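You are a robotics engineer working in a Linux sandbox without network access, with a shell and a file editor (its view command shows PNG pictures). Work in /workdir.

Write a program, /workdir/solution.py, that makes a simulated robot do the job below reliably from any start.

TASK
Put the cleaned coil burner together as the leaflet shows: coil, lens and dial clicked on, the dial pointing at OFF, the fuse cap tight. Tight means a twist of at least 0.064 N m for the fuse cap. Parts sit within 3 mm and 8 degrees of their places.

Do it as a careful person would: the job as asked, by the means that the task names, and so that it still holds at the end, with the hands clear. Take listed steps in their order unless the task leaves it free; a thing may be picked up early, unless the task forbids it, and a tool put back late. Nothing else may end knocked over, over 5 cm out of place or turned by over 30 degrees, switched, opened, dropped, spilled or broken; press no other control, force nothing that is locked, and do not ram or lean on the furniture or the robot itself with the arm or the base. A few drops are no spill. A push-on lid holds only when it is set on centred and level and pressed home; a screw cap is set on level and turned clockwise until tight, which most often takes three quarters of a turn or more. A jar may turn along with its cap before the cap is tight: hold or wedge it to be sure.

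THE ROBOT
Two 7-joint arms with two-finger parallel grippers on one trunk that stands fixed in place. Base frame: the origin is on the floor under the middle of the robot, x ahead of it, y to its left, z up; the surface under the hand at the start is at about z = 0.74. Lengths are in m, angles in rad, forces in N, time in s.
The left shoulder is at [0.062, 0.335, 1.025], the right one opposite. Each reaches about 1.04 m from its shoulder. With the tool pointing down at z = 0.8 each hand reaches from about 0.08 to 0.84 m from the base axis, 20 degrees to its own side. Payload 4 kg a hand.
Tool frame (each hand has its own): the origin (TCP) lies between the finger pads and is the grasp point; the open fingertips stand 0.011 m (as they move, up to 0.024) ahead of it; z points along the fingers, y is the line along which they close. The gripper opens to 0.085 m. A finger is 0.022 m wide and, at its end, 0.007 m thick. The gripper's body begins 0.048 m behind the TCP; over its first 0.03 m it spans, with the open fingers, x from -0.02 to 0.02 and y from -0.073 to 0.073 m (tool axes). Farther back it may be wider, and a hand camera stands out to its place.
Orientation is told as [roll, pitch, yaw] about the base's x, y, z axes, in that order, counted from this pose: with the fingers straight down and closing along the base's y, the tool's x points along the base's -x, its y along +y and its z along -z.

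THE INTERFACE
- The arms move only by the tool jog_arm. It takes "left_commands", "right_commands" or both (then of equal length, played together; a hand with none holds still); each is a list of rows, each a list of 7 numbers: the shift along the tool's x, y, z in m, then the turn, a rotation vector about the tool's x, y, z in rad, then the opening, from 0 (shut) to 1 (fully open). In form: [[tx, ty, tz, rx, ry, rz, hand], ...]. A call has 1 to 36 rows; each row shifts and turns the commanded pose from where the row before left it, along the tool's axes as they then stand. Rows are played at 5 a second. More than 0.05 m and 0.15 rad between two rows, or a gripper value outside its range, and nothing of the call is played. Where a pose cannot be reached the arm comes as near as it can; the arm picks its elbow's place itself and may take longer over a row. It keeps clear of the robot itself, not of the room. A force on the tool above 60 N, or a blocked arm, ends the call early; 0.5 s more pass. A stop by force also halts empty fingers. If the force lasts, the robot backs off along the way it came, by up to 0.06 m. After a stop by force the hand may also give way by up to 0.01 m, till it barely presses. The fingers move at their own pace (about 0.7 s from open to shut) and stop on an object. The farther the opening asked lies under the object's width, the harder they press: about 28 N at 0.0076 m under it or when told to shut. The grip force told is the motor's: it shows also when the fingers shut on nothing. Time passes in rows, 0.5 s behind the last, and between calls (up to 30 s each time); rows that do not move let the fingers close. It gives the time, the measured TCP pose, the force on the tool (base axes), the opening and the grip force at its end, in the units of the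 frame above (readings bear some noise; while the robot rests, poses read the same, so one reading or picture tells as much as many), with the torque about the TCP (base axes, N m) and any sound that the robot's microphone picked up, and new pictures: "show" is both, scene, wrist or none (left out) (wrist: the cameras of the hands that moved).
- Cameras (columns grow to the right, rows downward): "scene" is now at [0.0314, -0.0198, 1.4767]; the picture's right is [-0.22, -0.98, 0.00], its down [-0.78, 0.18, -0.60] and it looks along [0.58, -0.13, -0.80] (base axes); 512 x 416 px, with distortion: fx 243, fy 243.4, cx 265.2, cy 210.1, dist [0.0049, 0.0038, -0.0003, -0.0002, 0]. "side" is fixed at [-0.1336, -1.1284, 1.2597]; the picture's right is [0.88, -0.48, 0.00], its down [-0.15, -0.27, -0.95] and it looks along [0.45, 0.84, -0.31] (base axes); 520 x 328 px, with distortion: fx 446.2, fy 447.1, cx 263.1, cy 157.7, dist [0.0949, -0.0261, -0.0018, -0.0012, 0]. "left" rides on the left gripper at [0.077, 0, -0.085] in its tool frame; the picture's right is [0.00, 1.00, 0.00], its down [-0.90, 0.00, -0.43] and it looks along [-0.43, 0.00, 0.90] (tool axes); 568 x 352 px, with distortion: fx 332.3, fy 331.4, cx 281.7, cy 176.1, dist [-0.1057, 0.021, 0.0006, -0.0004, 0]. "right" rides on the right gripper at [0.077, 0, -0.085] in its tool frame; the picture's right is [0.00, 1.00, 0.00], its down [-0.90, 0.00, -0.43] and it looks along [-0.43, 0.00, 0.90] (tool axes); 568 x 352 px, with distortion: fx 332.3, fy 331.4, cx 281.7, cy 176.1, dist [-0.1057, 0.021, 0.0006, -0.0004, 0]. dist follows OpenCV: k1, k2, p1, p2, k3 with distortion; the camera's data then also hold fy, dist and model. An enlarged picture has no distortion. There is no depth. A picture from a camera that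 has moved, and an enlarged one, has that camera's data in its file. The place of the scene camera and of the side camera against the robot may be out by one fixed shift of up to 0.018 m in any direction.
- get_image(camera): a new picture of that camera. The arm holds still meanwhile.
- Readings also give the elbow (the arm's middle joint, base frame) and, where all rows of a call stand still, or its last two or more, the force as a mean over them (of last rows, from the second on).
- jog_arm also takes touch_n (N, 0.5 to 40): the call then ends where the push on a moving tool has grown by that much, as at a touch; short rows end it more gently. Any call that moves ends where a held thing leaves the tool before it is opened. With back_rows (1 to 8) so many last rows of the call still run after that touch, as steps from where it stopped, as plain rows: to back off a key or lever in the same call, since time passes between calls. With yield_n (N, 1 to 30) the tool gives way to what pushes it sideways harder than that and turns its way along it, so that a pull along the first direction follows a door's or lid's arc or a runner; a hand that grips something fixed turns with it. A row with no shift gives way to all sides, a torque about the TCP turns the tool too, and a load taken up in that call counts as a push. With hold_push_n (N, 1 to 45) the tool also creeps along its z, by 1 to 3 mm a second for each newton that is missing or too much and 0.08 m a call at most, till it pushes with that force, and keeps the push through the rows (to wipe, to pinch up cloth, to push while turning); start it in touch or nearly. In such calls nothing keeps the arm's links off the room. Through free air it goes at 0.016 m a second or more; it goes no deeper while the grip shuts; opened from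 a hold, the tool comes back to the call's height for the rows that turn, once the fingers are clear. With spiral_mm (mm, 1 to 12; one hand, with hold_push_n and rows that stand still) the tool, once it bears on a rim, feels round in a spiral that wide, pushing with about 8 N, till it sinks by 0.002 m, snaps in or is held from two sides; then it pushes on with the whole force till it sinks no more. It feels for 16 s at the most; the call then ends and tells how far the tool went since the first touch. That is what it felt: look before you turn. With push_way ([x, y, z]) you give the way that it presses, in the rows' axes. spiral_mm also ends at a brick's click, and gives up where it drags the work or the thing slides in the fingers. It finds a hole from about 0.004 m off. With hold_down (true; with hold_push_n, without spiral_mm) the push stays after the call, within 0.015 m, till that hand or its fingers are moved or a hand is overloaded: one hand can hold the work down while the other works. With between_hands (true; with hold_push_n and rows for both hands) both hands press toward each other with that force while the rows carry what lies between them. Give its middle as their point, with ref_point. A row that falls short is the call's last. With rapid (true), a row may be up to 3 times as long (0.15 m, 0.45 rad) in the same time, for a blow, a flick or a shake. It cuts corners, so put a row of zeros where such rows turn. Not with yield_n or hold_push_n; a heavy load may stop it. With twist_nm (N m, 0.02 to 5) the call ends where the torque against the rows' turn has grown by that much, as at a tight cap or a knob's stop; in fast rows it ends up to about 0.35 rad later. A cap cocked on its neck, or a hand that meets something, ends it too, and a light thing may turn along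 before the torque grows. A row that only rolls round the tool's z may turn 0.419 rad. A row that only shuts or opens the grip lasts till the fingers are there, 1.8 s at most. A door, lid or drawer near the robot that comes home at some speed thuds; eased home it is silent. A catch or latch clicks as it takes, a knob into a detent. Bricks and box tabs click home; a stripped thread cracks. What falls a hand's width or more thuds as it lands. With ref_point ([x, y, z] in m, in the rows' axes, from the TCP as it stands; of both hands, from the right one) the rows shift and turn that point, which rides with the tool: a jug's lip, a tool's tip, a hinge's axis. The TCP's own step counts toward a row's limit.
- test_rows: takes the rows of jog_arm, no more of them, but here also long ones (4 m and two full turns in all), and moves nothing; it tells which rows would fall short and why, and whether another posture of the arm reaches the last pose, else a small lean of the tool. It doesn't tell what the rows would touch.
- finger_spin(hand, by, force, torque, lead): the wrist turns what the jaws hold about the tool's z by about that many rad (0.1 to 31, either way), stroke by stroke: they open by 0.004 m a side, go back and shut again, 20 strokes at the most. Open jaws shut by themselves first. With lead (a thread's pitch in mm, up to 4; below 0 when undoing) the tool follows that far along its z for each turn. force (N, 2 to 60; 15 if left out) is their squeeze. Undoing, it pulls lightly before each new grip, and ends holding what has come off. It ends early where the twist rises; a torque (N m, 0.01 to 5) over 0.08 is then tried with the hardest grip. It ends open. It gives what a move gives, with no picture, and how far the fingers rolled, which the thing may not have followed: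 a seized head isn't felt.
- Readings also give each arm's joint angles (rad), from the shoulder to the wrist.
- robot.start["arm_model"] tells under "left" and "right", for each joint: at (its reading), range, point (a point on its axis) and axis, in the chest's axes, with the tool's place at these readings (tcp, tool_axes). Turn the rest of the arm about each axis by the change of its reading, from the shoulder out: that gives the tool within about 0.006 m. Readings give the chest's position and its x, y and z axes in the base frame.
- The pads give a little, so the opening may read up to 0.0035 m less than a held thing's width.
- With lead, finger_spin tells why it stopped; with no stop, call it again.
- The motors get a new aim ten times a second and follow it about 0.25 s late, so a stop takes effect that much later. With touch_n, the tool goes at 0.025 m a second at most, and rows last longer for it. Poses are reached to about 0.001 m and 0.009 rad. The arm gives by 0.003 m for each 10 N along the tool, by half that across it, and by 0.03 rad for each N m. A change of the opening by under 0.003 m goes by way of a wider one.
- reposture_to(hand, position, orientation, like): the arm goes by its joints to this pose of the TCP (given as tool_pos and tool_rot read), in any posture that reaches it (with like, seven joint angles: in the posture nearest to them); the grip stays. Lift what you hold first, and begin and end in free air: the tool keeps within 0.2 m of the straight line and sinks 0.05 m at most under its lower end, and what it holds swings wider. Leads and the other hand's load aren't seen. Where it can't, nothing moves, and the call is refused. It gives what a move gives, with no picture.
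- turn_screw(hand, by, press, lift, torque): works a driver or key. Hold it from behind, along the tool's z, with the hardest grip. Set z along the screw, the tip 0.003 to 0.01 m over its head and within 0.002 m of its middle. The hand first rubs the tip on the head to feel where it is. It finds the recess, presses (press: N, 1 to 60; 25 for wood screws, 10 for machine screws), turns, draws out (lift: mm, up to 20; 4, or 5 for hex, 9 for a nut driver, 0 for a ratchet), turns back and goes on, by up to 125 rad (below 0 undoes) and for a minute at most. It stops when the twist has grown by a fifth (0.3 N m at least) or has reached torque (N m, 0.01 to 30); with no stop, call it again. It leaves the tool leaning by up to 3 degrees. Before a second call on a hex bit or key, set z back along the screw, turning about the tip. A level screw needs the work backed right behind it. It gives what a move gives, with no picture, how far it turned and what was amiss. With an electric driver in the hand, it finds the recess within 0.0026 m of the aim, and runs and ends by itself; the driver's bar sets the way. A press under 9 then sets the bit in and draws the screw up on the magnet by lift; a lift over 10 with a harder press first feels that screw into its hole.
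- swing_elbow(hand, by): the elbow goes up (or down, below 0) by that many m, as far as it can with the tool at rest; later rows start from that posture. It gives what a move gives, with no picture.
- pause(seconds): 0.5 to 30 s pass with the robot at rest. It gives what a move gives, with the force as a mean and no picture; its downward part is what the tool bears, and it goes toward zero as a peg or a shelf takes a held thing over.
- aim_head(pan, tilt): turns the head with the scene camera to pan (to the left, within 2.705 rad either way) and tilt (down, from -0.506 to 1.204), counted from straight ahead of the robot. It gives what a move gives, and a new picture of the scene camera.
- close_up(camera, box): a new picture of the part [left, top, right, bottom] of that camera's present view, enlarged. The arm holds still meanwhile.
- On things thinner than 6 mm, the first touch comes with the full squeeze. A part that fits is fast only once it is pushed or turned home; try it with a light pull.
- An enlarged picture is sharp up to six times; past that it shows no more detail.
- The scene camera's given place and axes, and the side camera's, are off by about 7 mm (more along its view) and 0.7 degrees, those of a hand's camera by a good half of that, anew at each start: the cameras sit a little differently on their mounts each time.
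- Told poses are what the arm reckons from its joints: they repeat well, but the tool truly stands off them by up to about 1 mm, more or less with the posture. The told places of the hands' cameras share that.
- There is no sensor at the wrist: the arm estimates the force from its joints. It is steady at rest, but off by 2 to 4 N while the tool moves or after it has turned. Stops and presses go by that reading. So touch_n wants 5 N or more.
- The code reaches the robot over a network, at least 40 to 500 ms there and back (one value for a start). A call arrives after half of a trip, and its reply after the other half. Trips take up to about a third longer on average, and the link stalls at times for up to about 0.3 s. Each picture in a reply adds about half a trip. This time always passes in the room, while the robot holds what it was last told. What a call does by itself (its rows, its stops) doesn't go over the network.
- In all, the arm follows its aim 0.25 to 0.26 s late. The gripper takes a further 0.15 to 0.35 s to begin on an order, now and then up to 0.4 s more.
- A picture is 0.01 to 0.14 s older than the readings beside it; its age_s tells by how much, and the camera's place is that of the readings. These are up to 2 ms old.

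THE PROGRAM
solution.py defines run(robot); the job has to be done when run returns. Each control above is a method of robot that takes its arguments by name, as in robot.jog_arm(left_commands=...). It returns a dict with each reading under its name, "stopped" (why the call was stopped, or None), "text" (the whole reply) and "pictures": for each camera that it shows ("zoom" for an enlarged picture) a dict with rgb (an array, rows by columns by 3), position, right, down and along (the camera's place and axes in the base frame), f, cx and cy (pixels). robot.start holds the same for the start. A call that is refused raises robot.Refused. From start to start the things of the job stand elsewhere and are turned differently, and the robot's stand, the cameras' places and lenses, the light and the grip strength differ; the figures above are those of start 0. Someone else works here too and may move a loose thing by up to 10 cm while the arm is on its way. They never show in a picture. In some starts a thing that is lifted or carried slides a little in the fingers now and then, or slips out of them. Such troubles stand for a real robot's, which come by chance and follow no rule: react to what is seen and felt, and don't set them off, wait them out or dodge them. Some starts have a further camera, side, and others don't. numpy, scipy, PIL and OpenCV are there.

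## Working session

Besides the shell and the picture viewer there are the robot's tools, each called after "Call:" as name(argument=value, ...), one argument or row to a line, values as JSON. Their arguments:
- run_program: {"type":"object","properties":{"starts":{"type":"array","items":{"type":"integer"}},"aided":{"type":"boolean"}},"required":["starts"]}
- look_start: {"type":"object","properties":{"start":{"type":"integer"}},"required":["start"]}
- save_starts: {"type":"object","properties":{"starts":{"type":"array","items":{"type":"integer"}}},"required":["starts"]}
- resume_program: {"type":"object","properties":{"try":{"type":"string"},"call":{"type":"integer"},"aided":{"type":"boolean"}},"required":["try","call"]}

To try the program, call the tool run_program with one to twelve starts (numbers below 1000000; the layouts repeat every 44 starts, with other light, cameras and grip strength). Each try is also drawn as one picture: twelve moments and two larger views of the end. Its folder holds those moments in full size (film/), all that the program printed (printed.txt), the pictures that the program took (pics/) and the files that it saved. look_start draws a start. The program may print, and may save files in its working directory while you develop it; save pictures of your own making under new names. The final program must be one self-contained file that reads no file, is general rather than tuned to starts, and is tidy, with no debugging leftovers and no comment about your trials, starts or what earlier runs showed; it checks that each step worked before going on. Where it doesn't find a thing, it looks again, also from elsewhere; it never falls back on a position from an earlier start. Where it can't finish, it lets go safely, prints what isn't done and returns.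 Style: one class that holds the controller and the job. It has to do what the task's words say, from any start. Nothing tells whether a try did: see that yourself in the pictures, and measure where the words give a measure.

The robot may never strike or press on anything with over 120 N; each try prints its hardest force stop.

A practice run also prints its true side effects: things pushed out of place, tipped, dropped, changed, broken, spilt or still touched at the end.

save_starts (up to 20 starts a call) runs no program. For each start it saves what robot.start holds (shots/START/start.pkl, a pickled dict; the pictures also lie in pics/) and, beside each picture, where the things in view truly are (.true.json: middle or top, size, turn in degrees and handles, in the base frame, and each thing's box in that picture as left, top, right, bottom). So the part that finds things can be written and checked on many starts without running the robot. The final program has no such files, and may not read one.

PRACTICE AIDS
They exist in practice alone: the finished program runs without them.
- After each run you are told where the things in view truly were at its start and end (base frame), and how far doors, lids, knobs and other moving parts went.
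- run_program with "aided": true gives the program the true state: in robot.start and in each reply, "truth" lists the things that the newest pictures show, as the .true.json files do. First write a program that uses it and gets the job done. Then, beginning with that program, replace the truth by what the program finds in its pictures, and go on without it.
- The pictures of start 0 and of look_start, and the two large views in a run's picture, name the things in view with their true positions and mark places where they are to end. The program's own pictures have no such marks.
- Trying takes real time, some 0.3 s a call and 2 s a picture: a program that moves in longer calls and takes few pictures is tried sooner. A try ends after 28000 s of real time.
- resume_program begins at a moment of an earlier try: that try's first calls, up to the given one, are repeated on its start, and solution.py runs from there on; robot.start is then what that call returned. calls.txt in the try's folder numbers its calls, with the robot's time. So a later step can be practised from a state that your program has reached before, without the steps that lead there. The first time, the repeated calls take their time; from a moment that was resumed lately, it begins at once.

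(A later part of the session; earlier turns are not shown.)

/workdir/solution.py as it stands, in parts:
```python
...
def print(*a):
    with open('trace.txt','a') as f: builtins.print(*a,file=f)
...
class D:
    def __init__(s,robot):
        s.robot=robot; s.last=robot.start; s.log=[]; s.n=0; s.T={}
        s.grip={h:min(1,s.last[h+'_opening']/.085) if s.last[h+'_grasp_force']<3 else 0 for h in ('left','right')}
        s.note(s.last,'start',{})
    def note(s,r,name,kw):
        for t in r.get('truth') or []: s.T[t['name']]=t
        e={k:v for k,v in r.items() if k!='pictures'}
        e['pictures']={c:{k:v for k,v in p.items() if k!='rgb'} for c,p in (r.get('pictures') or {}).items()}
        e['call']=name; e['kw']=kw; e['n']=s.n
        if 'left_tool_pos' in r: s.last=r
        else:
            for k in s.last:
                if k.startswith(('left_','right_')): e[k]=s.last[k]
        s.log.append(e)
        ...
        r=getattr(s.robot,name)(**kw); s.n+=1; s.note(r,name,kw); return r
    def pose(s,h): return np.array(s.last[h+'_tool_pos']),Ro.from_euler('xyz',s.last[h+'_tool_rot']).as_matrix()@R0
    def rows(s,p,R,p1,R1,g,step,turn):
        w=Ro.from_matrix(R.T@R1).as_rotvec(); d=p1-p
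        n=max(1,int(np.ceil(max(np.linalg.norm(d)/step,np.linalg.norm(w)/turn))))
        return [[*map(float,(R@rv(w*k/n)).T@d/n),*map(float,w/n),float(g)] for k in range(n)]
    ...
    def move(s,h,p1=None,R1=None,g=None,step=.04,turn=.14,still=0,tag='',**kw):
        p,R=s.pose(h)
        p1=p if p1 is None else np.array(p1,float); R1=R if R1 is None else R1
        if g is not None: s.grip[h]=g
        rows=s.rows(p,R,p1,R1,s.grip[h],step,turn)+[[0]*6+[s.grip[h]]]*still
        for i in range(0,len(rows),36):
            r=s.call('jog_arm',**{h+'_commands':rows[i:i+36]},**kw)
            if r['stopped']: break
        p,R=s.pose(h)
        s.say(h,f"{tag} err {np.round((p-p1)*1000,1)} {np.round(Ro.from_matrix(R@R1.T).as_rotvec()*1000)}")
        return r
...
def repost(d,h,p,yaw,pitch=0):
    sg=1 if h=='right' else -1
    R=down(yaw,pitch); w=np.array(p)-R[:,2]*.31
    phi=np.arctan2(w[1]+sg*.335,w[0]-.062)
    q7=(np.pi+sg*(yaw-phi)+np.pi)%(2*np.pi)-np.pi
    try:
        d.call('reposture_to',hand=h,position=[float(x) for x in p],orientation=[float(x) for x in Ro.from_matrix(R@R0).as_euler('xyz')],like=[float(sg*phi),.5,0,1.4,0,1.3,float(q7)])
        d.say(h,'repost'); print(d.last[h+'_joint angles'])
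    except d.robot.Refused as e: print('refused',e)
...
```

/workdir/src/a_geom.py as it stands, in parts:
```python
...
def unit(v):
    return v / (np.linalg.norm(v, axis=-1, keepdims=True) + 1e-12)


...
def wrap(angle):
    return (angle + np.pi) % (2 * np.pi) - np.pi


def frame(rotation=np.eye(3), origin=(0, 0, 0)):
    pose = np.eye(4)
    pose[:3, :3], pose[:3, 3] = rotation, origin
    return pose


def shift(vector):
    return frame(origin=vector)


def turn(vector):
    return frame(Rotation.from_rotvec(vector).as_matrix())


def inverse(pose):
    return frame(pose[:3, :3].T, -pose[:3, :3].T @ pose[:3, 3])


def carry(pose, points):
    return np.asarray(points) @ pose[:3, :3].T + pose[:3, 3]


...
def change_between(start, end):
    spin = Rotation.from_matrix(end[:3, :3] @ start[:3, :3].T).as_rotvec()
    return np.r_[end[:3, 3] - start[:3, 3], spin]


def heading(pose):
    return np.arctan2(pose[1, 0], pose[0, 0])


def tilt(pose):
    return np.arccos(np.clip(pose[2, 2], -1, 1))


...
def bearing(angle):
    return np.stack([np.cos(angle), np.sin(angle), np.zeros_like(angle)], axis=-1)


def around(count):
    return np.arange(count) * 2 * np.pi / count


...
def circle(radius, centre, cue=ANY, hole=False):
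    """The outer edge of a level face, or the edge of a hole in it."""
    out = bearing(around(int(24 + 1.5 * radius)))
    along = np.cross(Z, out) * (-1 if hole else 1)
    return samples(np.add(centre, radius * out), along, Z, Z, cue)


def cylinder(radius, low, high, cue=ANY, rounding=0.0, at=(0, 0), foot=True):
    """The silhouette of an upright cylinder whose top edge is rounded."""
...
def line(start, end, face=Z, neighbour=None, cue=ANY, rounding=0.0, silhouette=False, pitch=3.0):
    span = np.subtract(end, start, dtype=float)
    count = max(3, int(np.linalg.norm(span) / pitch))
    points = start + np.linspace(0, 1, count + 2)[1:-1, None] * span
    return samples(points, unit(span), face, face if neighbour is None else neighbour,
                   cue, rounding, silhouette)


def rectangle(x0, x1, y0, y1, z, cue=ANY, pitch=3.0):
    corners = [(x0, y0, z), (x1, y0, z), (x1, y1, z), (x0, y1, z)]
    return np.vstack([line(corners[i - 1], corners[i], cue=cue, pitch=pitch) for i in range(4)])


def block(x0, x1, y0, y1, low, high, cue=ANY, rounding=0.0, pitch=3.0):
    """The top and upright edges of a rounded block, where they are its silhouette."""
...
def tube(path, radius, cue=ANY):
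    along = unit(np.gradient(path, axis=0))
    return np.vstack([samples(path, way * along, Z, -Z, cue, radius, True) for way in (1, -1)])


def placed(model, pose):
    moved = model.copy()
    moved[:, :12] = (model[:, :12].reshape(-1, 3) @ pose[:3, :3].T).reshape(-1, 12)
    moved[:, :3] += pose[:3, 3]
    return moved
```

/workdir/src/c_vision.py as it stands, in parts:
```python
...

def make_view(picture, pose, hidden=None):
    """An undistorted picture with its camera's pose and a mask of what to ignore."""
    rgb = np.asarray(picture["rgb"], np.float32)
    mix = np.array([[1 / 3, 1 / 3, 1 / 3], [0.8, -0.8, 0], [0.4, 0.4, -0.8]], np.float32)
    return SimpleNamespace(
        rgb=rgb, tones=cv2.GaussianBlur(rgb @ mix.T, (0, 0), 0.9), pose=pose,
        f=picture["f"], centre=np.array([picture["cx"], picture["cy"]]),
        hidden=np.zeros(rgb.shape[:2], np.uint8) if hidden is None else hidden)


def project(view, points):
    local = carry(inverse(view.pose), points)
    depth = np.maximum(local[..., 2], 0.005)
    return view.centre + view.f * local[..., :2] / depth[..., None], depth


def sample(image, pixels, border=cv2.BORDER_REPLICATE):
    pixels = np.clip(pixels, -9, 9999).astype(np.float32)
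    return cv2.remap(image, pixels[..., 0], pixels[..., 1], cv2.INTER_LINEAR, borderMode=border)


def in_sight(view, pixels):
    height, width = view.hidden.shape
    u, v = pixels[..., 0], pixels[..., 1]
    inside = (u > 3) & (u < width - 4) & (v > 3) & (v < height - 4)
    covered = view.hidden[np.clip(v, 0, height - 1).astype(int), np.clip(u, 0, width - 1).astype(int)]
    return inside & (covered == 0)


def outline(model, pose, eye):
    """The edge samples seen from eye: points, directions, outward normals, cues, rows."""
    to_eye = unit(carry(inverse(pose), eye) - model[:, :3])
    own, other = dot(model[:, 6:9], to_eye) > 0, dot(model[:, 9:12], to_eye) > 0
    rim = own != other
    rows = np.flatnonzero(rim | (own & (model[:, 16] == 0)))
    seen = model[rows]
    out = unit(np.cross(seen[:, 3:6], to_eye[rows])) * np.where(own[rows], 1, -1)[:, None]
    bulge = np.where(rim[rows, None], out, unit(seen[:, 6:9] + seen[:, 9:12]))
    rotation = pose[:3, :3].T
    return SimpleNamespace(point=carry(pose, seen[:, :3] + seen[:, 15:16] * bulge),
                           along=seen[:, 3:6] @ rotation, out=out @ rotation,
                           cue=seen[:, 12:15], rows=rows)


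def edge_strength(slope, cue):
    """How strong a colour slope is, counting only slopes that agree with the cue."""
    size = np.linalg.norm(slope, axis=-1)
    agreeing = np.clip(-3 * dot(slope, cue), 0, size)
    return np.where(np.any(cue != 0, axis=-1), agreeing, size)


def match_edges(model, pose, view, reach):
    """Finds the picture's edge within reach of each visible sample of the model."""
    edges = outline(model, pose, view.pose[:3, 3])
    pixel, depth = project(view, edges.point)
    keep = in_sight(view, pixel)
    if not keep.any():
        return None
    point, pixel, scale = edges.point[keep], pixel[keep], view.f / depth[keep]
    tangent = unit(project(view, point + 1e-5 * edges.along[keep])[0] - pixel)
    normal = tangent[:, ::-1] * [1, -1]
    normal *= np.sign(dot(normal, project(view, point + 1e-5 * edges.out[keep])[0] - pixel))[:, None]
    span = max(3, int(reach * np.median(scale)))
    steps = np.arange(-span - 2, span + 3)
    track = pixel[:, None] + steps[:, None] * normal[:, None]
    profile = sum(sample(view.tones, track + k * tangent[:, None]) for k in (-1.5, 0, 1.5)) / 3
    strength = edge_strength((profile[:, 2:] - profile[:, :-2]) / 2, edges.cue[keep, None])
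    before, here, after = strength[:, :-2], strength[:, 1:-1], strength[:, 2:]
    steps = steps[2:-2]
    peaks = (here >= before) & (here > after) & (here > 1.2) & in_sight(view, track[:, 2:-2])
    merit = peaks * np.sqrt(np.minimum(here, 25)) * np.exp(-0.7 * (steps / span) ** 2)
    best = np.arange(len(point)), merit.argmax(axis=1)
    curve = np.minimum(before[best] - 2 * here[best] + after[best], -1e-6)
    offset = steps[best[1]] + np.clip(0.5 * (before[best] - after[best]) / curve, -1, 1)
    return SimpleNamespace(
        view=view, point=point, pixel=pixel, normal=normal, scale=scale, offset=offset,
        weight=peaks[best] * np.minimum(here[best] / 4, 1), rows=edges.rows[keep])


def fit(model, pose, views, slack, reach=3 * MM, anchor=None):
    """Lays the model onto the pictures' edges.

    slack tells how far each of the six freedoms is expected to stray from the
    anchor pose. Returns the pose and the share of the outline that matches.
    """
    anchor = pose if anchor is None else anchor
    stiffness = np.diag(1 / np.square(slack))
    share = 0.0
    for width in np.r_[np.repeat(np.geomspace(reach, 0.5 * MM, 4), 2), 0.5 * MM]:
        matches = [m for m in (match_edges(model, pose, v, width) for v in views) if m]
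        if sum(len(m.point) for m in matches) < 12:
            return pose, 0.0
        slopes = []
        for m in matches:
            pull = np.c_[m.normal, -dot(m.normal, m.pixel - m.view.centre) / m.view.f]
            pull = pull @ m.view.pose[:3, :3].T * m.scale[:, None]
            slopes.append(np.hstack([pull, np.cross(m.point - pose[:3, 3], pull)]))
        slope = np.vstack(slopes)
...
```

```bash
cd /workdir; cat > src/b_parts.py <<'EOF'
# ------------------------------------------------------ the things' shapes
#
# Each thing's origin lies in its underside, and its axes are the burner's when
# it is in place: x from the controls to the back, y to the left.

def lettering():
    """Straight strokes and round letters of LO, HI, OFF, HOT and FUSE."""
    strokes = [(-78.2, -71.6, -21.95, -20.4), (-78.2, -71.6, -26.15, -24.6), (-78.2, -71.6, -28.8, -27.2),
               (-78.25, -71.7, 29.3, 30.85), (-78.25, -77.1, 25.9, 30.85), (-99.55, -94.4, 0.2, 1.4),
               (-99.55, -94.4, -4.3, -3.1), (-95.4, -94.4, -2.4, 1.4), (-95.4, -94.4, -7.0, -3.1),
               (-96.55, -91.75, 59.95, 61.15), (-96.55, -91.75, 56.95, 58.1), (-92.7, -91.75, 47.0, 51.15),
               (-96.05, -92.05, -47.75, -46.75), (-92.8, -92.05, -49.7, -46.75),
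               (-96.05, -92.05, -58.75, -57.85), (-92.75, -92.05, -60.9, -57.85), (-96.1, -95.35, -61.0, -57.85)]
    rounds = [(-75.0, 22.1, 3.4), (-97.0, 4.7, 2.65), (-94.15, 53.85, 2.45)]
    return np.vstack([rectangle(*stroke, 50.25, BRIGHT) for stroke in strokes]
                     + [circle(r, (x, y, 50.25), BRIGHT) for x, y, r in rounds])


def housing():
    top = block(-104, 104, -80, 80, 40, 50.2, DARK, 4.9, pitch=5)
    return top[top[:, 5] == 0]


def spiral():
    turns = np.linspace(0.06, 1.98, 110)
    path = bearing(2 * np.pi * turns - np.pi / 2) * (33.85 + 9 * turns)[:, None] + 14.4 * Z
    return tube(path, 3.35, DARK)


def disc(radius, z, at=(0, 0), inner=0):
    """Points that cover a level disc or band."""
    radii = np.linspace(inner, radius, int((radius - inner) / 4) + 2)
    return np.vstack([r * bearing(around(int(1.6 * r) + 1)) + [*at, z] for r in radii]) * MM


def sheet(x0, x1, y0, y1, z):
    """Points that cover a level rectangle."""
    xs, ys = (np.linspace(a, b, int((b - a) / 4) + 2) for a, b in ((x0, x1), (y0, y1)))
    return np.array([(x, y, z) for x in xs for y in ys]) * MM


def thing(name, model, tints, top, **more):
    """tints: points that should show each tint; top: points on the upper side."""
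    body = np.vstack([top, top * [1, 1, 0]])
    middle = (body.min(axis=0) + body.max(axis=0)) / 2
    traits = dict(sketch=np.vstack(model), turned=False, rolls=False, bore=None)
    return SimpleNamespace(name=name, model=np.vstack(model), tints=tints, body=body, middle=middle,
                           size=np.linalg.norm(body - middle, axis=1).max(), height=body[:, 2].max(),
                           **{**traits, **more})


WELL, SHAFT, LAMP, HOLDER = (24, 0), (-77, 0), (-77, 54), (-77, -54)
PEDESTAL = circle(17.95, (*WELL, 48.2), BRIGHT)
BULB = circle(5.05, (*LAMP, 56.95), BRIGHT)
SHAFT_END = circle(3.0, (*SHAFT, 61.9), BRIGHT)
SOCKET = circle(3.7, (*HOLDER, 66.45), DARK)

BURNER = thing("burner", [housing(), lettering()], {"grey": sheet(-100, 100, -76, 76, 50)[::37]},
               np.vstack([sheet(-104, 104, -80, 80, 50), sheet(-104, 104, -80, 80, 25), disc(60, 56, WELL, 57),
                          disc(3, 63, SHAFT), disc(5, 59, LAMP), disc(7, 68, HOLDER)]),
               sketch=np.vstack([rectangle(-103, 103, -79, 79, 49, DARK, 6), PEDESTAL, BULB]), turned=True)
BOWL = thing("drip bowl",
             [circle(55.55, 18 * Z), circle(52.4, 18 * Z), circle(25, 19.1 * Z), circle(21, 19.1 * Z)],
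             {"grey": disc(48, 18, inner=30)[::9]}, disc(55.5, 19, inner=21))
RING = thing("trim ring", [circle(70.1, 11 * Z), circle(60.9, 11 * Z)],
             {"grey": disc(67, 11, inner=64)[::5]}, disc(73, 11, inner=61))
COIL = thing("heating coil", [spiral(), rectangle(-9.8, 9.8, -14.8, 14.8, 17, BRIGHT, 1.2)],
             {"grey": np.vstack([spiral()[:110:4, :3], sheet(-6, 6, -8, 11, 17)])},
             np.vstack([disc(53, 18, inner=33), sheet(-10, 10, -15, 15, 17)]), turned=True)
TRAY = thing("crumb tray",
             [rectangle(-34.65, 34.65, 10.2, 123.4, 8.2), rectangle(-32.55, 32.55, 12.55, 121.6, 8.2, pitch=6),
              block(-19.9, 19.9, -9.9, 9.9, 0, 23.8, ANY, 1.6, pitch=1.5)],
             {"grey": np.vstack([sheet(-28, 28, 18, 116, 8)[::13], sheet(-16, 16, -6, 6, 24)])},
             np.vstack([sheet(-35, 35, 10, 124, 9), sheet(-20, 20, -10, 10, 24)]), turned=True,
             sketch=np.vstack([rectangle(-34, 34, 11, 123, 8, pitch=4), rectangle(-19, 19, -9, 9, 23, DARK, 2.5)]))
DIAL = thing("heat dial",
             [cylinder(16, 0, 19.3, ANY, 0.9), circle(15.95, 18.8 * Z, BRIGHT),
              rectangle(-15.45, -1.95, -1.2, 1.2, 19.7, RED, 1)],
             {"grey": disc(12, 19, inner=6), "red": sheet(-12, -5, -0.1, 0.1, 19.7)}, disc(16, 19.5),
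             turned=True, rolls=True)
LENS = thing("lamp lens", [cylinder(8.45, 0, 14.45, RED, 1.9)], {"red": disc(5, 12)}, disc(8.5, 14.5), rolls=True)
FUSE = thing("fuse",
             [cylinder(3.18, 26.6, 31.6, ANY, 0.35, foot=False), cylinder(2.9, 15, 26.6)[96:], circle(2.6, 32 * Z)],
             {"grey": disc(1.2, 32)}, disc(3.2, 32), rolls=True)
STAND = thing("fuse stand", [circle(11.05, 14 * Z), circle(4.75, 14 * Z)], {}, disc(11, 14))
CAP = thing("fuse cap", [cylinder(11.6, 0, 26.9, COOL, 2.3)], {"blue": disc(8, 25)}, disc(11.6, 27), rolls=True)


# -------------------------------------------------------------- the gripper

FULL_OPENING = 0.085
DOWNWARD = frame(np.diag([-1.0, 1.0, -1.0]))
CAMERA_MOUNT = frame(Rotation.from_matrix([[0.0015, -0.9027, -0.4303], [1, 0.0013, 0.0007],
                                           [0, -0.4303, 0.9027]]).as_matrix(), (0.0768, 0, -0.0845))


def tip_reach(opening):
    """How far the fingertips stand ahead of the TCP; they swing on 57 mm links."""
    return np.sqrt(0.057 ** 2 - (opening / 2 - 0.0059) ** 2) - 0.0327


def finger_model(opening):
    edges = [((11, 6.55, -3.65), (11, 0.5, -3.65), DARK, 0.6), ((6, 0, 0), (-6, 0, 0), DARK, 1),
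             ((-11, 0, -6), (-11, 0, -35), DARK, 1.5), ((11, 6.55, -36), (11, 6.55, -6), ANY, 1.5),
             ((11, 1.5, -36), (11, 1.5, -6), ANY, 1.5), ((11, 2, -37.55), (11, 6.5, -37.55), ANY, 0.5),
             ((7, 10.5, -6.6), (7, 8.3, -6.6), DARK, 0.5), ((7, 13.45, -30), (7, 13.45, -20), DARK, 1)]
    fingers = []
    for side in (1, -1):
        lines = [line(*np.multiply([a, b], [1, side, 1])[::side], unit(X - Z), None, cue, pitch=pitch)
                 for a, b, cue, pitch in edges]
        fingers.append(placed(np.vstack(lines), shift([0, side * (opening / 2 + 0.08 * MM), tip_reach(opening)])))
    return np.vstack(fingers)


def finger_boxes(opening):
    """Pads, their backings and the knuckles, as opposite corners in the tool frame."""
    one = np.array([[(-11, 0, -38), (11, 6.6, 0)], [(-7, 0, -38), (7, 13.5, -6.6)],
                    [(-14, 3, -60), (14, 30, -37)]]) * MM + [0, opening / 2, tip_reach(opening)]
    return np.sort(np.concatenate([one, one * [1, -1, 1]]), axis=1)


def hand_pose(point, yaw, pitch=0.0):
    """The tool over a point; its camera looks along yaw, and more level as pitch falls."""
    return shift(point) @ turn(Z * yaw) @ turn(Y * pitch) @ DOWNWARD


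def hand_yaw(pose):
    return np.arctan2(-pose[0, 1], pose[1, 1])


EOF
python3 - <<'EOF'
s=open('/workdir/src/c_vision.py').read()
a=s.index('def make_view'); b=s.index('def project')
s=s[:a]+'''def make_view(picture, pose, blockers=()):
    """An undistorted picture, its camera's pose, and (pose, boxes) that hide things."""
    rgb = np.asarray(picture["rgb"], np.float32)
    mix = np.array([[1 / 3, 1 / 3, 1 / 3], [0.8, -0.8, 0], [0.4, 0.4, -0.8]], np.float32)
    return SimpleNamespace(rgb=rgb, tones=cv2.GaussianBlur(rgb @ mix.T, (0, 0), 0.9), pose=pose,
                           f=picture["f"], centre=np.array([picture["cx"], picture["cy"]]),
                           blockers=list(blockers))


'''+s[b:]
a=s.index('def in_sight'); b=s.index('def outline')
s=s[:a]+'''def in_frame(view, pixels):
    return np.all((pixels > 3) & (pixels < np.array(view.rgb.shape[1::-1]) - 4), axis=-1)


def in_sight(view, points):
    seen = in_frame(view, project(view, points)[0])
    for pose, boxes in view.blockers:
        eye = carry(inverse(pose), view.pose[:3, 3])
        rays = carry(inverse(pose), points) - eye + 1e-12
        crossings = (boxes[:, :, None] - eye) / rays
        enter, leave = crossings.min(axis=1).max(axis=-1), crossings.max(axis=1).min(axis=-1)
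        seen &= ~np.any((enter < leave) & (enter < 0.98) & (leave > 0), axis=0)
    return seen


'''+s[b:]
s=s.replace("keep = in_sight(view, pixel)","keep = in_sight(view, edges.point)").replace("in_sight(view, track","in_frame(view, track")
s+='''def tint_level(rgb, tint):
    """From 0 to 1, how clearly colours are red, blue, or greyer than wood."""
    red, green, blue = np.moveaxis(np.log(rgb + 15), -1, 0)
    level = {"red": (red - green - 0.35) / 0.25, "blue": (blue - red - 0.05) / 0.3,
             "grey": (0.45 - np.abs(red - blue - 0.12)) / 0.2}[tint]
    return np.clip(level, 0, 1)


def tint_match(part, pose, view):
    """How well the part's least matching tint is seen where it belongs."""
    levels = [1.0]
    for tint, points in part.tints.items():
        points = carry(pose, points)
        pixels = project(view, points[in_sight(view, points)])[0]
        levels.append(tint_level(sample(view.rgb, pixels[None]), tint).mean() if len(pixels) else 0.0)
    return float(min(levels))


def onto_level(eye, points, level):
    rays = points - eye
    return (eye + rays * (level - eye[2]) / rays[..., 2:])[..., :2]


def evidence_maps(view, corner, level, cell, count, tints):
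    """Maps of edges (by cue and direction) and of tints, as seen on a level plane."""
    steps = np.arange(count) * cell
    grid = np.stack([*np.meshgrid(corner[0] + steps, corner[1] + steps), np.full((count, count), level)], -1)
    pixels, depth = project(view, grid)
    blur = max(0.3, 0.45 * cell * view.f / np.median(depth))
    tones = sample(cv2.GaussianBlur(view.tones, (0, 0), blur), pixels)
    rgb = sample(cv2.GaussianBlur(view.rgb, (0, 0), blur), pixels)
    seen = in_frame(view, pixels).astype(np.float32)
    dx, dy = (cv2.Sobel(tones, -1, *order, scale=1 / 8) for order in ((1, 0), (0, 1)))
    steep = np.sqrt(dot(dx, dx) + dot(dy, dy)) + 1e-3
    maps = {tint: seen * tint_level(rgb, tint) for tint in tints}

    def evidence(key):
        if key not in maps:
            angle = key[0] * np.pi / 8
            slope = dx * np.float32(np.cos(angle)) + dy * np.float32(np.sin(angle))
            aligned = (edge_strength(slope, np.float32(key[1:])) / steep) ** 8
            maps[key] = cv2.dilate(seen * aligned * steep ** 2 / (steep ** 2 + 16), np.ones((3, 3)))
        return maps[key]
    return evidence


def search(model, tints, view, guesses, radius, cell):
    """Slides the model, posed as each guess, within radius; returns (score, pose), best first."""
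    eye = view.pose[:3, 3]
    outlines = [outline(model, guess, eye) for guess in guesses]
    level = np.mean([edges.point[:, 2].mean() for edges in outlines])
    flat = onto_level(eye, np.vstack([edges.point for edges in outlines]), level)
    reach = int(radius / cell) + 1
    corner = flat.min(axis=0) - (reach + 2) * cell
    span = int(np.ptp(flat, axis=0).max() / cell) + 6
    evidence = evidence_maps(view, corner, level, cell, span + 2 * reach + 1, tints)

    def votes(points, keys):
        cells = np.round((onto_level(eye, points, level) - corner) / cell).astype(int) - reach
        chosen = np.unique(np.linspace(0, len(cells) - 1, 120).astype(int))
        total = np.zeros((2 * reach + 1, 2 * reach + 1), np.float32)
        for i in chosen:
            u, v = np.clip(cells[i], 0, span)
            total += evidence(keys[i])[v:v + len(total), u:u + len(total)]
        return total / len(chosen)

    found = []
    for guess, edges in zip(guesses, outlines):
        here = onto_level(eye, edges.point, level)
        normal = (onto_level(eye, edges.point + 1e-5 * edges.along, level) - here)[:, ::-1] * [1, -1]
        normal *= np.sign(dot(normal, onto_level(eye, edges.point + 1e-5 * edges.out, level) - here))[:, None]
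        direction = np.round(np.arctan2(normal[:, 1], normal[:, 0]) * 8 / np.pi) % 16
        score = votes(edges.point, list(map(tuple, np.c_[direction, edges.cue])))
        for tint, points in tints.items():
            score *= 0.4 + 0.6 * votes(carry(guess, points), [tint] * len(points))
        score = cv2.GaussianBlur(score, (0, 0), 0.6)
        stretch = (edges.point[:, 2].mean() - eye[2]) / (level - eye[2])
        for _ in range(2):
            _, best, _, at = cv2.minMaxLoc(score)
            found.append((best, shift([*(np.array(at) - reach) * cell * stretch, 0]) @ guess))
            cv2.circle(score, at, 12, 0, -1)
    return sorted(found, key=lambda item: -item[0])


'''
open('/workdir/src/c_vision.py','w').write(s)
EOF
cat > src/d_robot.py <<'EOF'
# ------------------------------------------------------------ the controller

HANDS = ("left", "right")
SHOULDER = {"left": np.array([0.062, 0.335, 1.025]), "right": np.array([0.062, -0.335, 1.025])}
HANDEDNESS = {"left": -1, "right": 1}
WRIST_LENGTH = 0.31
ARM_REACH = 0.728
TABLE_HEIGHT = 0.74
BOARD_THICKNESS = 0.01

LEVEL = np.array([5 * MM, 5 * MM, 5 * MM, 0.002, 0.002, 0.1])
FREE = np.array([5 * MM, 5 * MM, 5 * MM, 0.2, 0.2, 0.2])


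class BurnerAssembly:
    """Moves the arms, looks, and fits the burner's parts one after the other."""

    def __init__(self, robot):
        self.robot = robot
        self.reading = robot.start
        self.cameras = dict(robot.start["pictures"])
        self.aim = {hand: self.tool(hand) for hand in HANDS}
        self.jaw = {hand: self.opening(hand) for hand in HANDS}
        self.mount = {hand: CAMERA_MOUNT for hand in HANDS}
        self.reading_gaps = {hand: [] for hand in HANDS}
        self.scene_error = np.zeros(3)

    # -- readings and motion

    def tool(self, hand):
        rotation = Rotation.from_euler("xyz", self.reading[hand + "_tool_rot"]).as_matrix()
        return frame(rotation, self.reading[hand + "_tool_pos"]) @ DOWNWARD

    def opening(self, hand):
        return self.reading[hand + "_opening"]

    def act(self, control, **arguments):
        self.reading = getattr(self.robot, control)(**arguments)
        return self.reading

    def play(self, hand, rows, **options):
        """Plays rows of shifts and turns with the present grip; False if they were cut short."""
        grip = float(np.clip(self.jaw[hand] / FULL_OPENING, 0, 1))
        for first in range(0, len(rows), 36):
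            batch = rows[first:first + 36]
            reply = self.act("jog_arm", **{hand + "_commands": [[*map(float, row), grip] for row in batch]},
                             **options)
            for row in batch:
                self.aim[hand] = self.aim[hand] @ shift(row[:3]) @ turn(row[3:])
            cut_short = bool(reply["stopped"]) or "out of reach" in reply["text"]
            if cut_short or "hold_push_n" in options:
                self.aim[hand] = self.tool(hand)
            if cut_short:
                return False
        return True

    @staticmethod
    def arm_bearing(hand, pose):
        wrist = pose[:3, 3] - WRIST_LENGTH * pose[:3, 2] - SHOULDER[hand]
        return np.arctan2(wrist[1], wrist[0])

    def rows_to(self, hand, goal, step):
        """Rows along a straight line; the hand turns the way its last joint allows."""
        start = self.aim[hand]
        spin = wrap(hand_yaw(goal) - hand_yaw(start))
        swing = wrap(self.arm_bearing(hand, goal) - self.arm_bearing(hand, start))
        last_joint = HANDEDNESS[hand] * self.reading[hand + "_joint angles"][6] + spin - swing
        if abs(last_joint) > np.pi and abs(spin - swing) > 0.15:
            spin -= 2 * np.pi * np.sign(last_joint)
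        lean = change_between(start, turn(-Z * spin) @ goal)[3:]
        travel = goal[:3, 3] - start[:3, 3]
        count = int(max(np.linalg.norm(travel) / step, (abs(spin) + np.linalg.norm(lean)) / 0.14)) + 1
        poses = [frame((turn(Z * spin * t) @ turn(lean * t) @ start)[:3, :3], start[:3, 3] + travel * t)
                 for t in np.linspace(0, 1, count + 1)]
        return [change_between(np.eye(4), inverse(a) @ b) for a, b in zip(poses, poses[1:])]

    def move(self, hand, goal, step=0.03, settle=0, **options):
        return self.play(hand, self.rows_to(hand, goal, step) + [np.zeros(6)] * settle, **options)

    def set_jaw(self, hand, opening):
        self.jaw[hand] = opening
        self.play(hand, [np.zeros(6)])

    def park(self, hand):
        """Brings an empty, lifted hand to its side of the table, with the elbow up."""
        side = HANDEDNESS[hand]
        self.act("reposture_to", hand=hand, position=[0.36, -0.38 * side, 1.08], orientation=[0, 0, -1.2 * side],
                 like=[-0.15, 0.1, 0, 1.7, 0, 1.3, 2.1])
        self.aim[hand] = self.tool(hand)

    # -- pictures

    def photograph(self, camera, points, margin=0.0):
        """An enlarged picture that holds the points, with a margin (m) round them."""
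        lens = self.cameras[camera]
        pose = self.tool(camera) @ self.mount[camera] if camera in HANDS else self.camera_pose(camera, lens)
        local = carry(inverse(pose), np.atleast_2d(points))
        depth = np.maximum(local[:, 2:], 0.02)
        slopes = np.clip(np.vstack([local[:, :2] - margin, local[:, :2] + margin]) / np.vstack([depth, depth]), -1.2, 1.2)
        squared = dot(slopes, slopes)[:, None]
        bend = 1 + lens["dist"][0] * squared + lens["dist"][1] * squared ** 2
        size = np.array(lens["rgb"].shape[1::-1])
        pixels = np.clip([lens["cx"], lens["cy"]] + lens["f"] * slopes * bend, 0, size)
        half = size / 2 * np.clip((np.ptp(pixels, axis=0) / size).max(), 1 / 6, 1)
        middle = np.clip((pixels.min(axis=0) + pixels.max(axis=0)) / 2, half, size - half)
        reply = self.robot.close_up(camera=camera, box=[*map(float, middle - half), *map(float, middle + half)])
        picture = reply["pictures"]["zoom"]
        view = make_view(picture, self.camera_pose(camera, picture))
        if camera in HANDS:
            view.tool = view.pose @ inverse(self.mount[camera])
            view.blockers.append((view.tool, finger_boxes(self.opening(camera) + 3 * MM)))
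        return view

    def camera_pose(self, camera, picture):
        """The told pose of a picture's camera, corrected by what is known of its errors."""
        axes = np.column_stack([picture["right"], picture["down"], picture["along"]])
        told = frame(Rotation.from_matrix(axes).as_matrix(), picture["position"])
        if camera not in HANDS:
            return shift(-self.scene_error) @ told
        tool = told @ inverse(CAMERA_MOUNT)
        gaps = self.reading_gaps[camera]
        gaps.append(self.tool(camera)[:3, 3] - tool[:3, 3])
        return shift(np.median(gaps[-15:], axis=0)) @ tool @ self.mount[camera]

    def look_at(self, hand, point, distance, yaw, pitch=0.0):
        pose = hand_pose(point, yaw, pitch)
        return self.move(hand, pose @ shift(-carry(CAMERA_MOUNT, [0, -0.1 * distance, distance])), settle=3)

    def calibrate(self, hand):
        """Finds where the hand's camera truly sits from the fingers in its pictures."""
        models, views = [], []
        for opening in (0.03, FULL_OPENING):
            self.set_jaw(hand, opening)
            model = finger_model(self.opening(hand))
            for half in np.split(model, 2 if opening == FULL_OPENING else 1):
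                view = self.photograph(hand, carry(self.tool(hand), half[:, :3]), 0.01)
                view.pose, view.blockers = CAMERA_MOUNT, []
                models.append(half)
                views.append(view)
        guesses = [shift(CAMERA_MOUNT[:3, 2] * depth) for depth in np.linspace(-0.018, 0.018, 13)]
        starts = search(models[0], {}, views[0], guesses, 0.012, 0.4 * MM)[:4]
        slack = np.array([0.01, 0.01, 0.01, 0.007, 0.007, 0.007])
        pose, share = max((fit(models, start, views, slack, 2 * MM) for _, start in starts), key=lambda f: f[1])
        self.mount[hand] = inverse(pose) @ CAMERA_MOUNT
        return share

EOF
python3 - <<'EOF'
s=open('/workdir/src/c_vision.py').read()
s=s.replace("    share = 0.0\n","    pairs = list(zip(model if isinstance(model, list) else [model] * len(views), views))\n    share = 0.0\n")
s=s.replace("(match_edges(model, pose, v, width) for v in views)","(match_edges(shape, pose, view, width) for shape, view in pairs)")
s=s.replace('"""Lays the model onto','"""Lays the model (or one model for each picture) onto')
open('/workdir/src/c_vision.py','w').write(s)
EOF
cat > dev/spy.py <<'EOF'

# ---- development logging
import pickle, builtins, traceback, sys, time, os
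np.set_printoptions(precision=4,suppress=True,linewidth=200)
def trace(*a):
    with open('trace.txt','a') as f: builtins.print(*a,file=f)
def ps(T): return f"[{T[0,3]*1000:.1f} {T[1,3]*1000:.1f} {T[2,3]*1000:.1f} h{heading(T)/DEG:.1f} t{tilt(T)/DEG:.1f}]"
TRUTH={}; STATE=SimpleNamespace(n=0,k=0)
class Spy:
    def __init__(s,r): s.r=r; s.start=r.start; s.Refused=r.Refused; s.see(r.start); os.makedirs('views',exist_ok=True)
    def see(s,r):
        for t in r.get('truth') or []:
            o=TRUTH.get(t['name']); TRUTH[t['name']]=t
            if o and (np.abs(np.subtract(o['centre'],t['centre'])).max()>.0011 or abs(o.get('tilt',0)-t.get('tilt',0))>1 or abs(o.get('yaw',0)-t.get('yaw',0))>1): trace('      TRUTH',t['name'],t['centre'],t.get('yaw'),t.get('tilt'),t.get('foot_top_z'))
    def __getattr__(s,name):
        def f(**kw):
            who='<'.join(x.name for x in traceback.extract_stack()[::-1][1:8] if x.name not in('act','play','move','run','job','f','<module>','<lambda>','<listcomp>','<genexpr>','main','assemble','w'))[:40]
            try: r=getattr(s.r,name)(**kw)
            except s.r.Refused as e: trace('REFUSED',name,str(kw)[:200],e); raise
            STATE.n+=1; s.see(r)
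            h=kw.get('hand') or next((h for h in HANDS if h+'_commands' in kw),None) or getattr(s.__dict__.get('last'),'h',None)
            if 'clock' in r and h:
                s.last=SimpleNamespace(h=h)
                extra=[l for l in r['text'].split('\n') if not l.startswith(('left_','right_','chest','head','clock','left joints','right joints'))]
                o={k:v for k,v in kw.items() if 'commands' not in k and k not in('hand','position','orientation','like')}
                trace(STATE.n,who,f"t{r['clock']}",h[0],np.round(np.array(r[h+'_tool_pos'])*1000,1).tolist(),r[h+'_tool_rot'],'F',r[h+'_wrist_force'],'Mz',r[h+'_ft_torque'][2],'o',r[h+'_opening'],r[h+'_grasp_force'],'q',np.round(r[h+'_joint angles'],1)[[2,3,5,6]].tolist(),o or '',r['stopped'] or '',extra or '')
            else: trace(STATE.n,who,name,kw.get('camera',''))
            return r
        return f
_mv=make_view; VIEWS=[]
def make_view(picture,pose,blockers=()):
    v=_mv(picture,pose,blockers); v.n=STATE.n; cv2.imwrite(f'views/{v.n}.png',np.asarray(picture['rgb'])[:,:,::-1]); return v
_fit=fit; FITS=[]
def fit(model,pose,views,slack,reach=3*MM,anchor=None):
    r=_fit(model,pose,views,slack,reach,anchor)
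    with open('fits.pkl','ab') as f: pickle.dump(dict(model=[np.float32(m) for m in model] if isinstance(model,list) else np.float32(model),pose=pose,slack=slack,reach=reach,anchor=anchor,out=r,views=[{k:x for k,x in vars(v).items() if k not in('rgb','tones')} for v in views]),f)
    return r
EOF
cat > dev/e4.py <<'EOF'
def tpose(part):
    t=TRUTH[{'burner':'coil burner'}.get(part.name,part.name)]; T=turn(Z*(t['yaw']+90)*DEG*part.turned); return shift([*t['centre'][:2],t['foot_top_z'][0]])@T@shift(-part.middle*[1,1,0]*(part is TRAY))
def run(robot):
    a=BurnerAssembly(Spy(robot)); B={}
    for h in HANDS:
        a.park(h); trace('cal',a.calibrate(h),change_between(CAMERA_MOUNT,a.mount[h])*1000)
    full=np.vstack([BURNER.model,PEDESTAL,BULB,SHAFT_END,SOCKET])
    def burner(h,yaw):
        T=tpose(BURNER); a.look_at(h,carry(T,[-.02,0,.05]),.27,yaw)
        v=[a.photograph(h,carry(T,BURNER.model[:,:3]),.01),a.photograph(h,carry(T,lettering()[:,:3]),.01)]
        B[h],s=fit(full,T,v,LEVEL,2*MM); trace('burner',ps(B[h]),s)
    def up(h,z):
        T=a.aim[h].copy(); T[2,3]=z; a.move(h,T,.02)
    def pick(h,part,at,tip,width,gy,gap=.012):
        T=tpose(part); G=hand_pose([at[0]*MM,at[1]*MM,tip*MM+tip_reach(width*MM)],gy)
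        a.jaw[h]=width*MM+gap; a.move(h,shift(Z*.09)@T@G,settle=3)
        v=a.photograph(h,carry(T,part.body),.008); T,s=fit(part.model,T,[v],LEVEL); trace(part.name,ps(T),s,tint_match(part,T,v))
        a.move(h,shift(Z*.025)@T@G); a.move(h,T@G,.005,touch_n=8); a.set_jaw(h,0); I=inverse(a.tool(h))@T; up(h,.87); a.play(h,[np.zeros(6)]*3)
        v=a.photograph(h,carry(a.tool(h)@I,part.body),.006); T2,s=fit(part.model,v.tool@I,[v],FREE*.3,2*MM); I2=inverse(v.tool)@T2
        trace('  inhand',change_between(I,I2)*1000,s); return I
    def show(h,I,part):
        o='left' if h=='right' else 'right'; sg=HANDEDNESS[h]; back=a.aim[h].copy(); ob=a.aim[o].copy()
        up(h,.95); a.move(h,hand_pose([.36,-.05*sg,1.0],0,0)@turn(X*sg*1.0)@turn(Z*sg*1.2),settle=2)
        a.move(o,hand_pose([.36,.12*sg,.98],-sg*1.57,-.9),settle=2); a.photograph(o,carry(a.tool(h)@I,part.body),.006); a.move(o,ob)
        a.move(h,shift(Z*.08)@back); a.move(h,back)
    def place(h,I,part,xy,z0,z1,force=0):
        G=lambda z:B[h]@shift(np.array([*xy,z])*MM)@inverse(I)
        a.move(h,G(85)); a.move(h,G(z0+3),.01,settle=3); trace('  err',change_between(G(z0+3),a.tool(h))*1000)
        a.photograph(h,carry(a.tool(h)@I,part.body),.02)
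        rel=lambda:trace('  part at',ps(inverse(B[h])@a.tool(h)@I))
        a.move(h,G(z1),.002,touch_n=7); rel()
        if force:
            for f in force: a.play(h,[np.zeros(6)]*10,hold_push_n=f); rel()
        a.photograph(h,carry(a.tool(h)@I,part.body),.02)
        a.set_jaw(h,a.opening(h)+.008); up(h,.90); a.photograph(h,carry(B[h],BURNER.body),0)
        t=TRUTH[part.name]; trace('  END',t['centre'],t['foot_top_z'],t['tilt'],t['yaw'])
    h='left'; burner(h,1.2)
    I=pick(h,BOWL,(0,0),7,50,1.57); place(h,I,BOWL,WELL,60,20)
    I=pick(h,RING,(0,67),2,12,3.14); place(h,I,RING,WELL,58,46)
    up(h,1.0); a.park(h)
    h='right'; burner(h,-1.2)
    I=pick(h,COIL,(0,0),5,20,-1.57); show(h,I,COIL); place(h,I,COIL,WELL,60,46,(12,20,30))
    I=pick(h,DIAL,(0,0),5,32,0); show(h,I,DIAL); place(h,I,DIAL,SHAFT,63,47,(12,20,30))
    I=pick(h,LENS,(0,0),3,17,-.3); show(h,I,LENS); place(h,I,LENS,LAMP,59,47,(12,20,30))
    I=pick(h,FUSE,(0,0),22,6.3,-.3); place(h,I,FUSE,HOLDER,68,38)
    I=pick(h,CAP,(0,0),10,23,-.3); show(h,I,CAP); place(h,I,CAP,HOLDER,82,50)
EOF
cat src/[abcd]_*.py dev/spy.py dev/e4.py > solution.py; python3 -c "import solution"
```

```text
(no output)
```

Call:
run_program(
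  starts=[9],
  aided=true,
)

```text
start 9: the program ran to its end; ended at 247 s after 169 calls; force stops 0; side effects: none; picture: runs/006_start9/film.png
truly, at the start (base frame, m): drip bowl middle [0.356, 0.204, 0.759], turned -90.0 degrees; trim ring middle [0.521, 0.204, 0.755], turned -90.0 degrees; fuse middle [0.331, -0.131, 0.766], turned -90.0 degrees; crumb tray middle [0.387, -0.216, 0.762], turned -90.0 degrees; heating coil middle [0.534, -0.218, 0.76], turned -83.0 degrees; heat dial middle [0.301, 0.031, 0.76], turned -117.0 degrees; lamp lens middle [0.407, 0.12, 0.757], turned -93.0 degrees; fuse cap middle [0.365, -0.016, 0.763], turned -167.0 degrees; sesame tin middle [0.556, -0.36, 0.759], turned -82.0 degrees; coil burner middle [0.502, 0.004, 0.784], turned -90.0 degrees; starch packet middle [0.471, -0.403, 0.758], turned -85.0 degrees; bamboo board middle [0.451, 0.004, 0.752], turned -90.0 degrees; mirin flask middle [0.391, -0.405, 0.756], turned -94.0 degrees; ginger tin middle [0.561, -0.44, 0.76], turned -102.0 degrees; burner leaflet middle [0.824, -0.087, 0.873], turned -91.0 degrees; tamari flask middle [0.316, -0.405, 0.756], turned -87.0 degrees
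truly, at the end (base frame, m): drip bowl middle [0.565, 0.004, 0.816], turned -83.0 degrees; trim ring middle [0.525, 0.005, 0.823], turned -88.0 degrees; fuse middle [0.425, -0.05, 0.816], turned -97.0 degrees; crumb tray middle [0.387, -0.216, 0.762], turned -90.0 degrees; heating coil middle [0.527, 0.007, 0.827], turned -94.0 degrees; heat dial middle [0.425, 0.003, 0.811], turned -90.0 degrees; lamp lens middle [0.425, 0.057, 0.808], turned -92.0 degrees; fuse cap middle [0.425, -0.051, 0.826], turned -167.0 degrees; coil burner middle [0.502, 0.004, 0.784], turned -90.0 degrees; bamboo board middle [0.451, 0.004, 0.752], turned -90.0 degrees; green teacup middle [0.674, 0.139, 0.773], turned -90.0 degrees; dinner tray middle [0.394, 0.484, 0.749], turned -90.0 degrees; sesame tin middle [0.556, -0.36, 0.759], turned -82.0 degrees; mirin flask middle [0.391, -0.405, 0.756], turned -94.0 degrees; starch packet middle [0.471, -0.403, 0.758], turned -85.0 degrees; white cruet middle [0.666, 0.219, 0.778], turned -50.0 degrees
truly, parts that move: brown carton left bottom flap turns from 90 (shut) to 0 (open) degrees: 0 at the start, 0 to 0 on the way, 0 at the end; brown carton left wall turns from 90 (shut) to 0 (open) degrees: 2 at the start, 2 to 2 on the way, 2 at the end
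```

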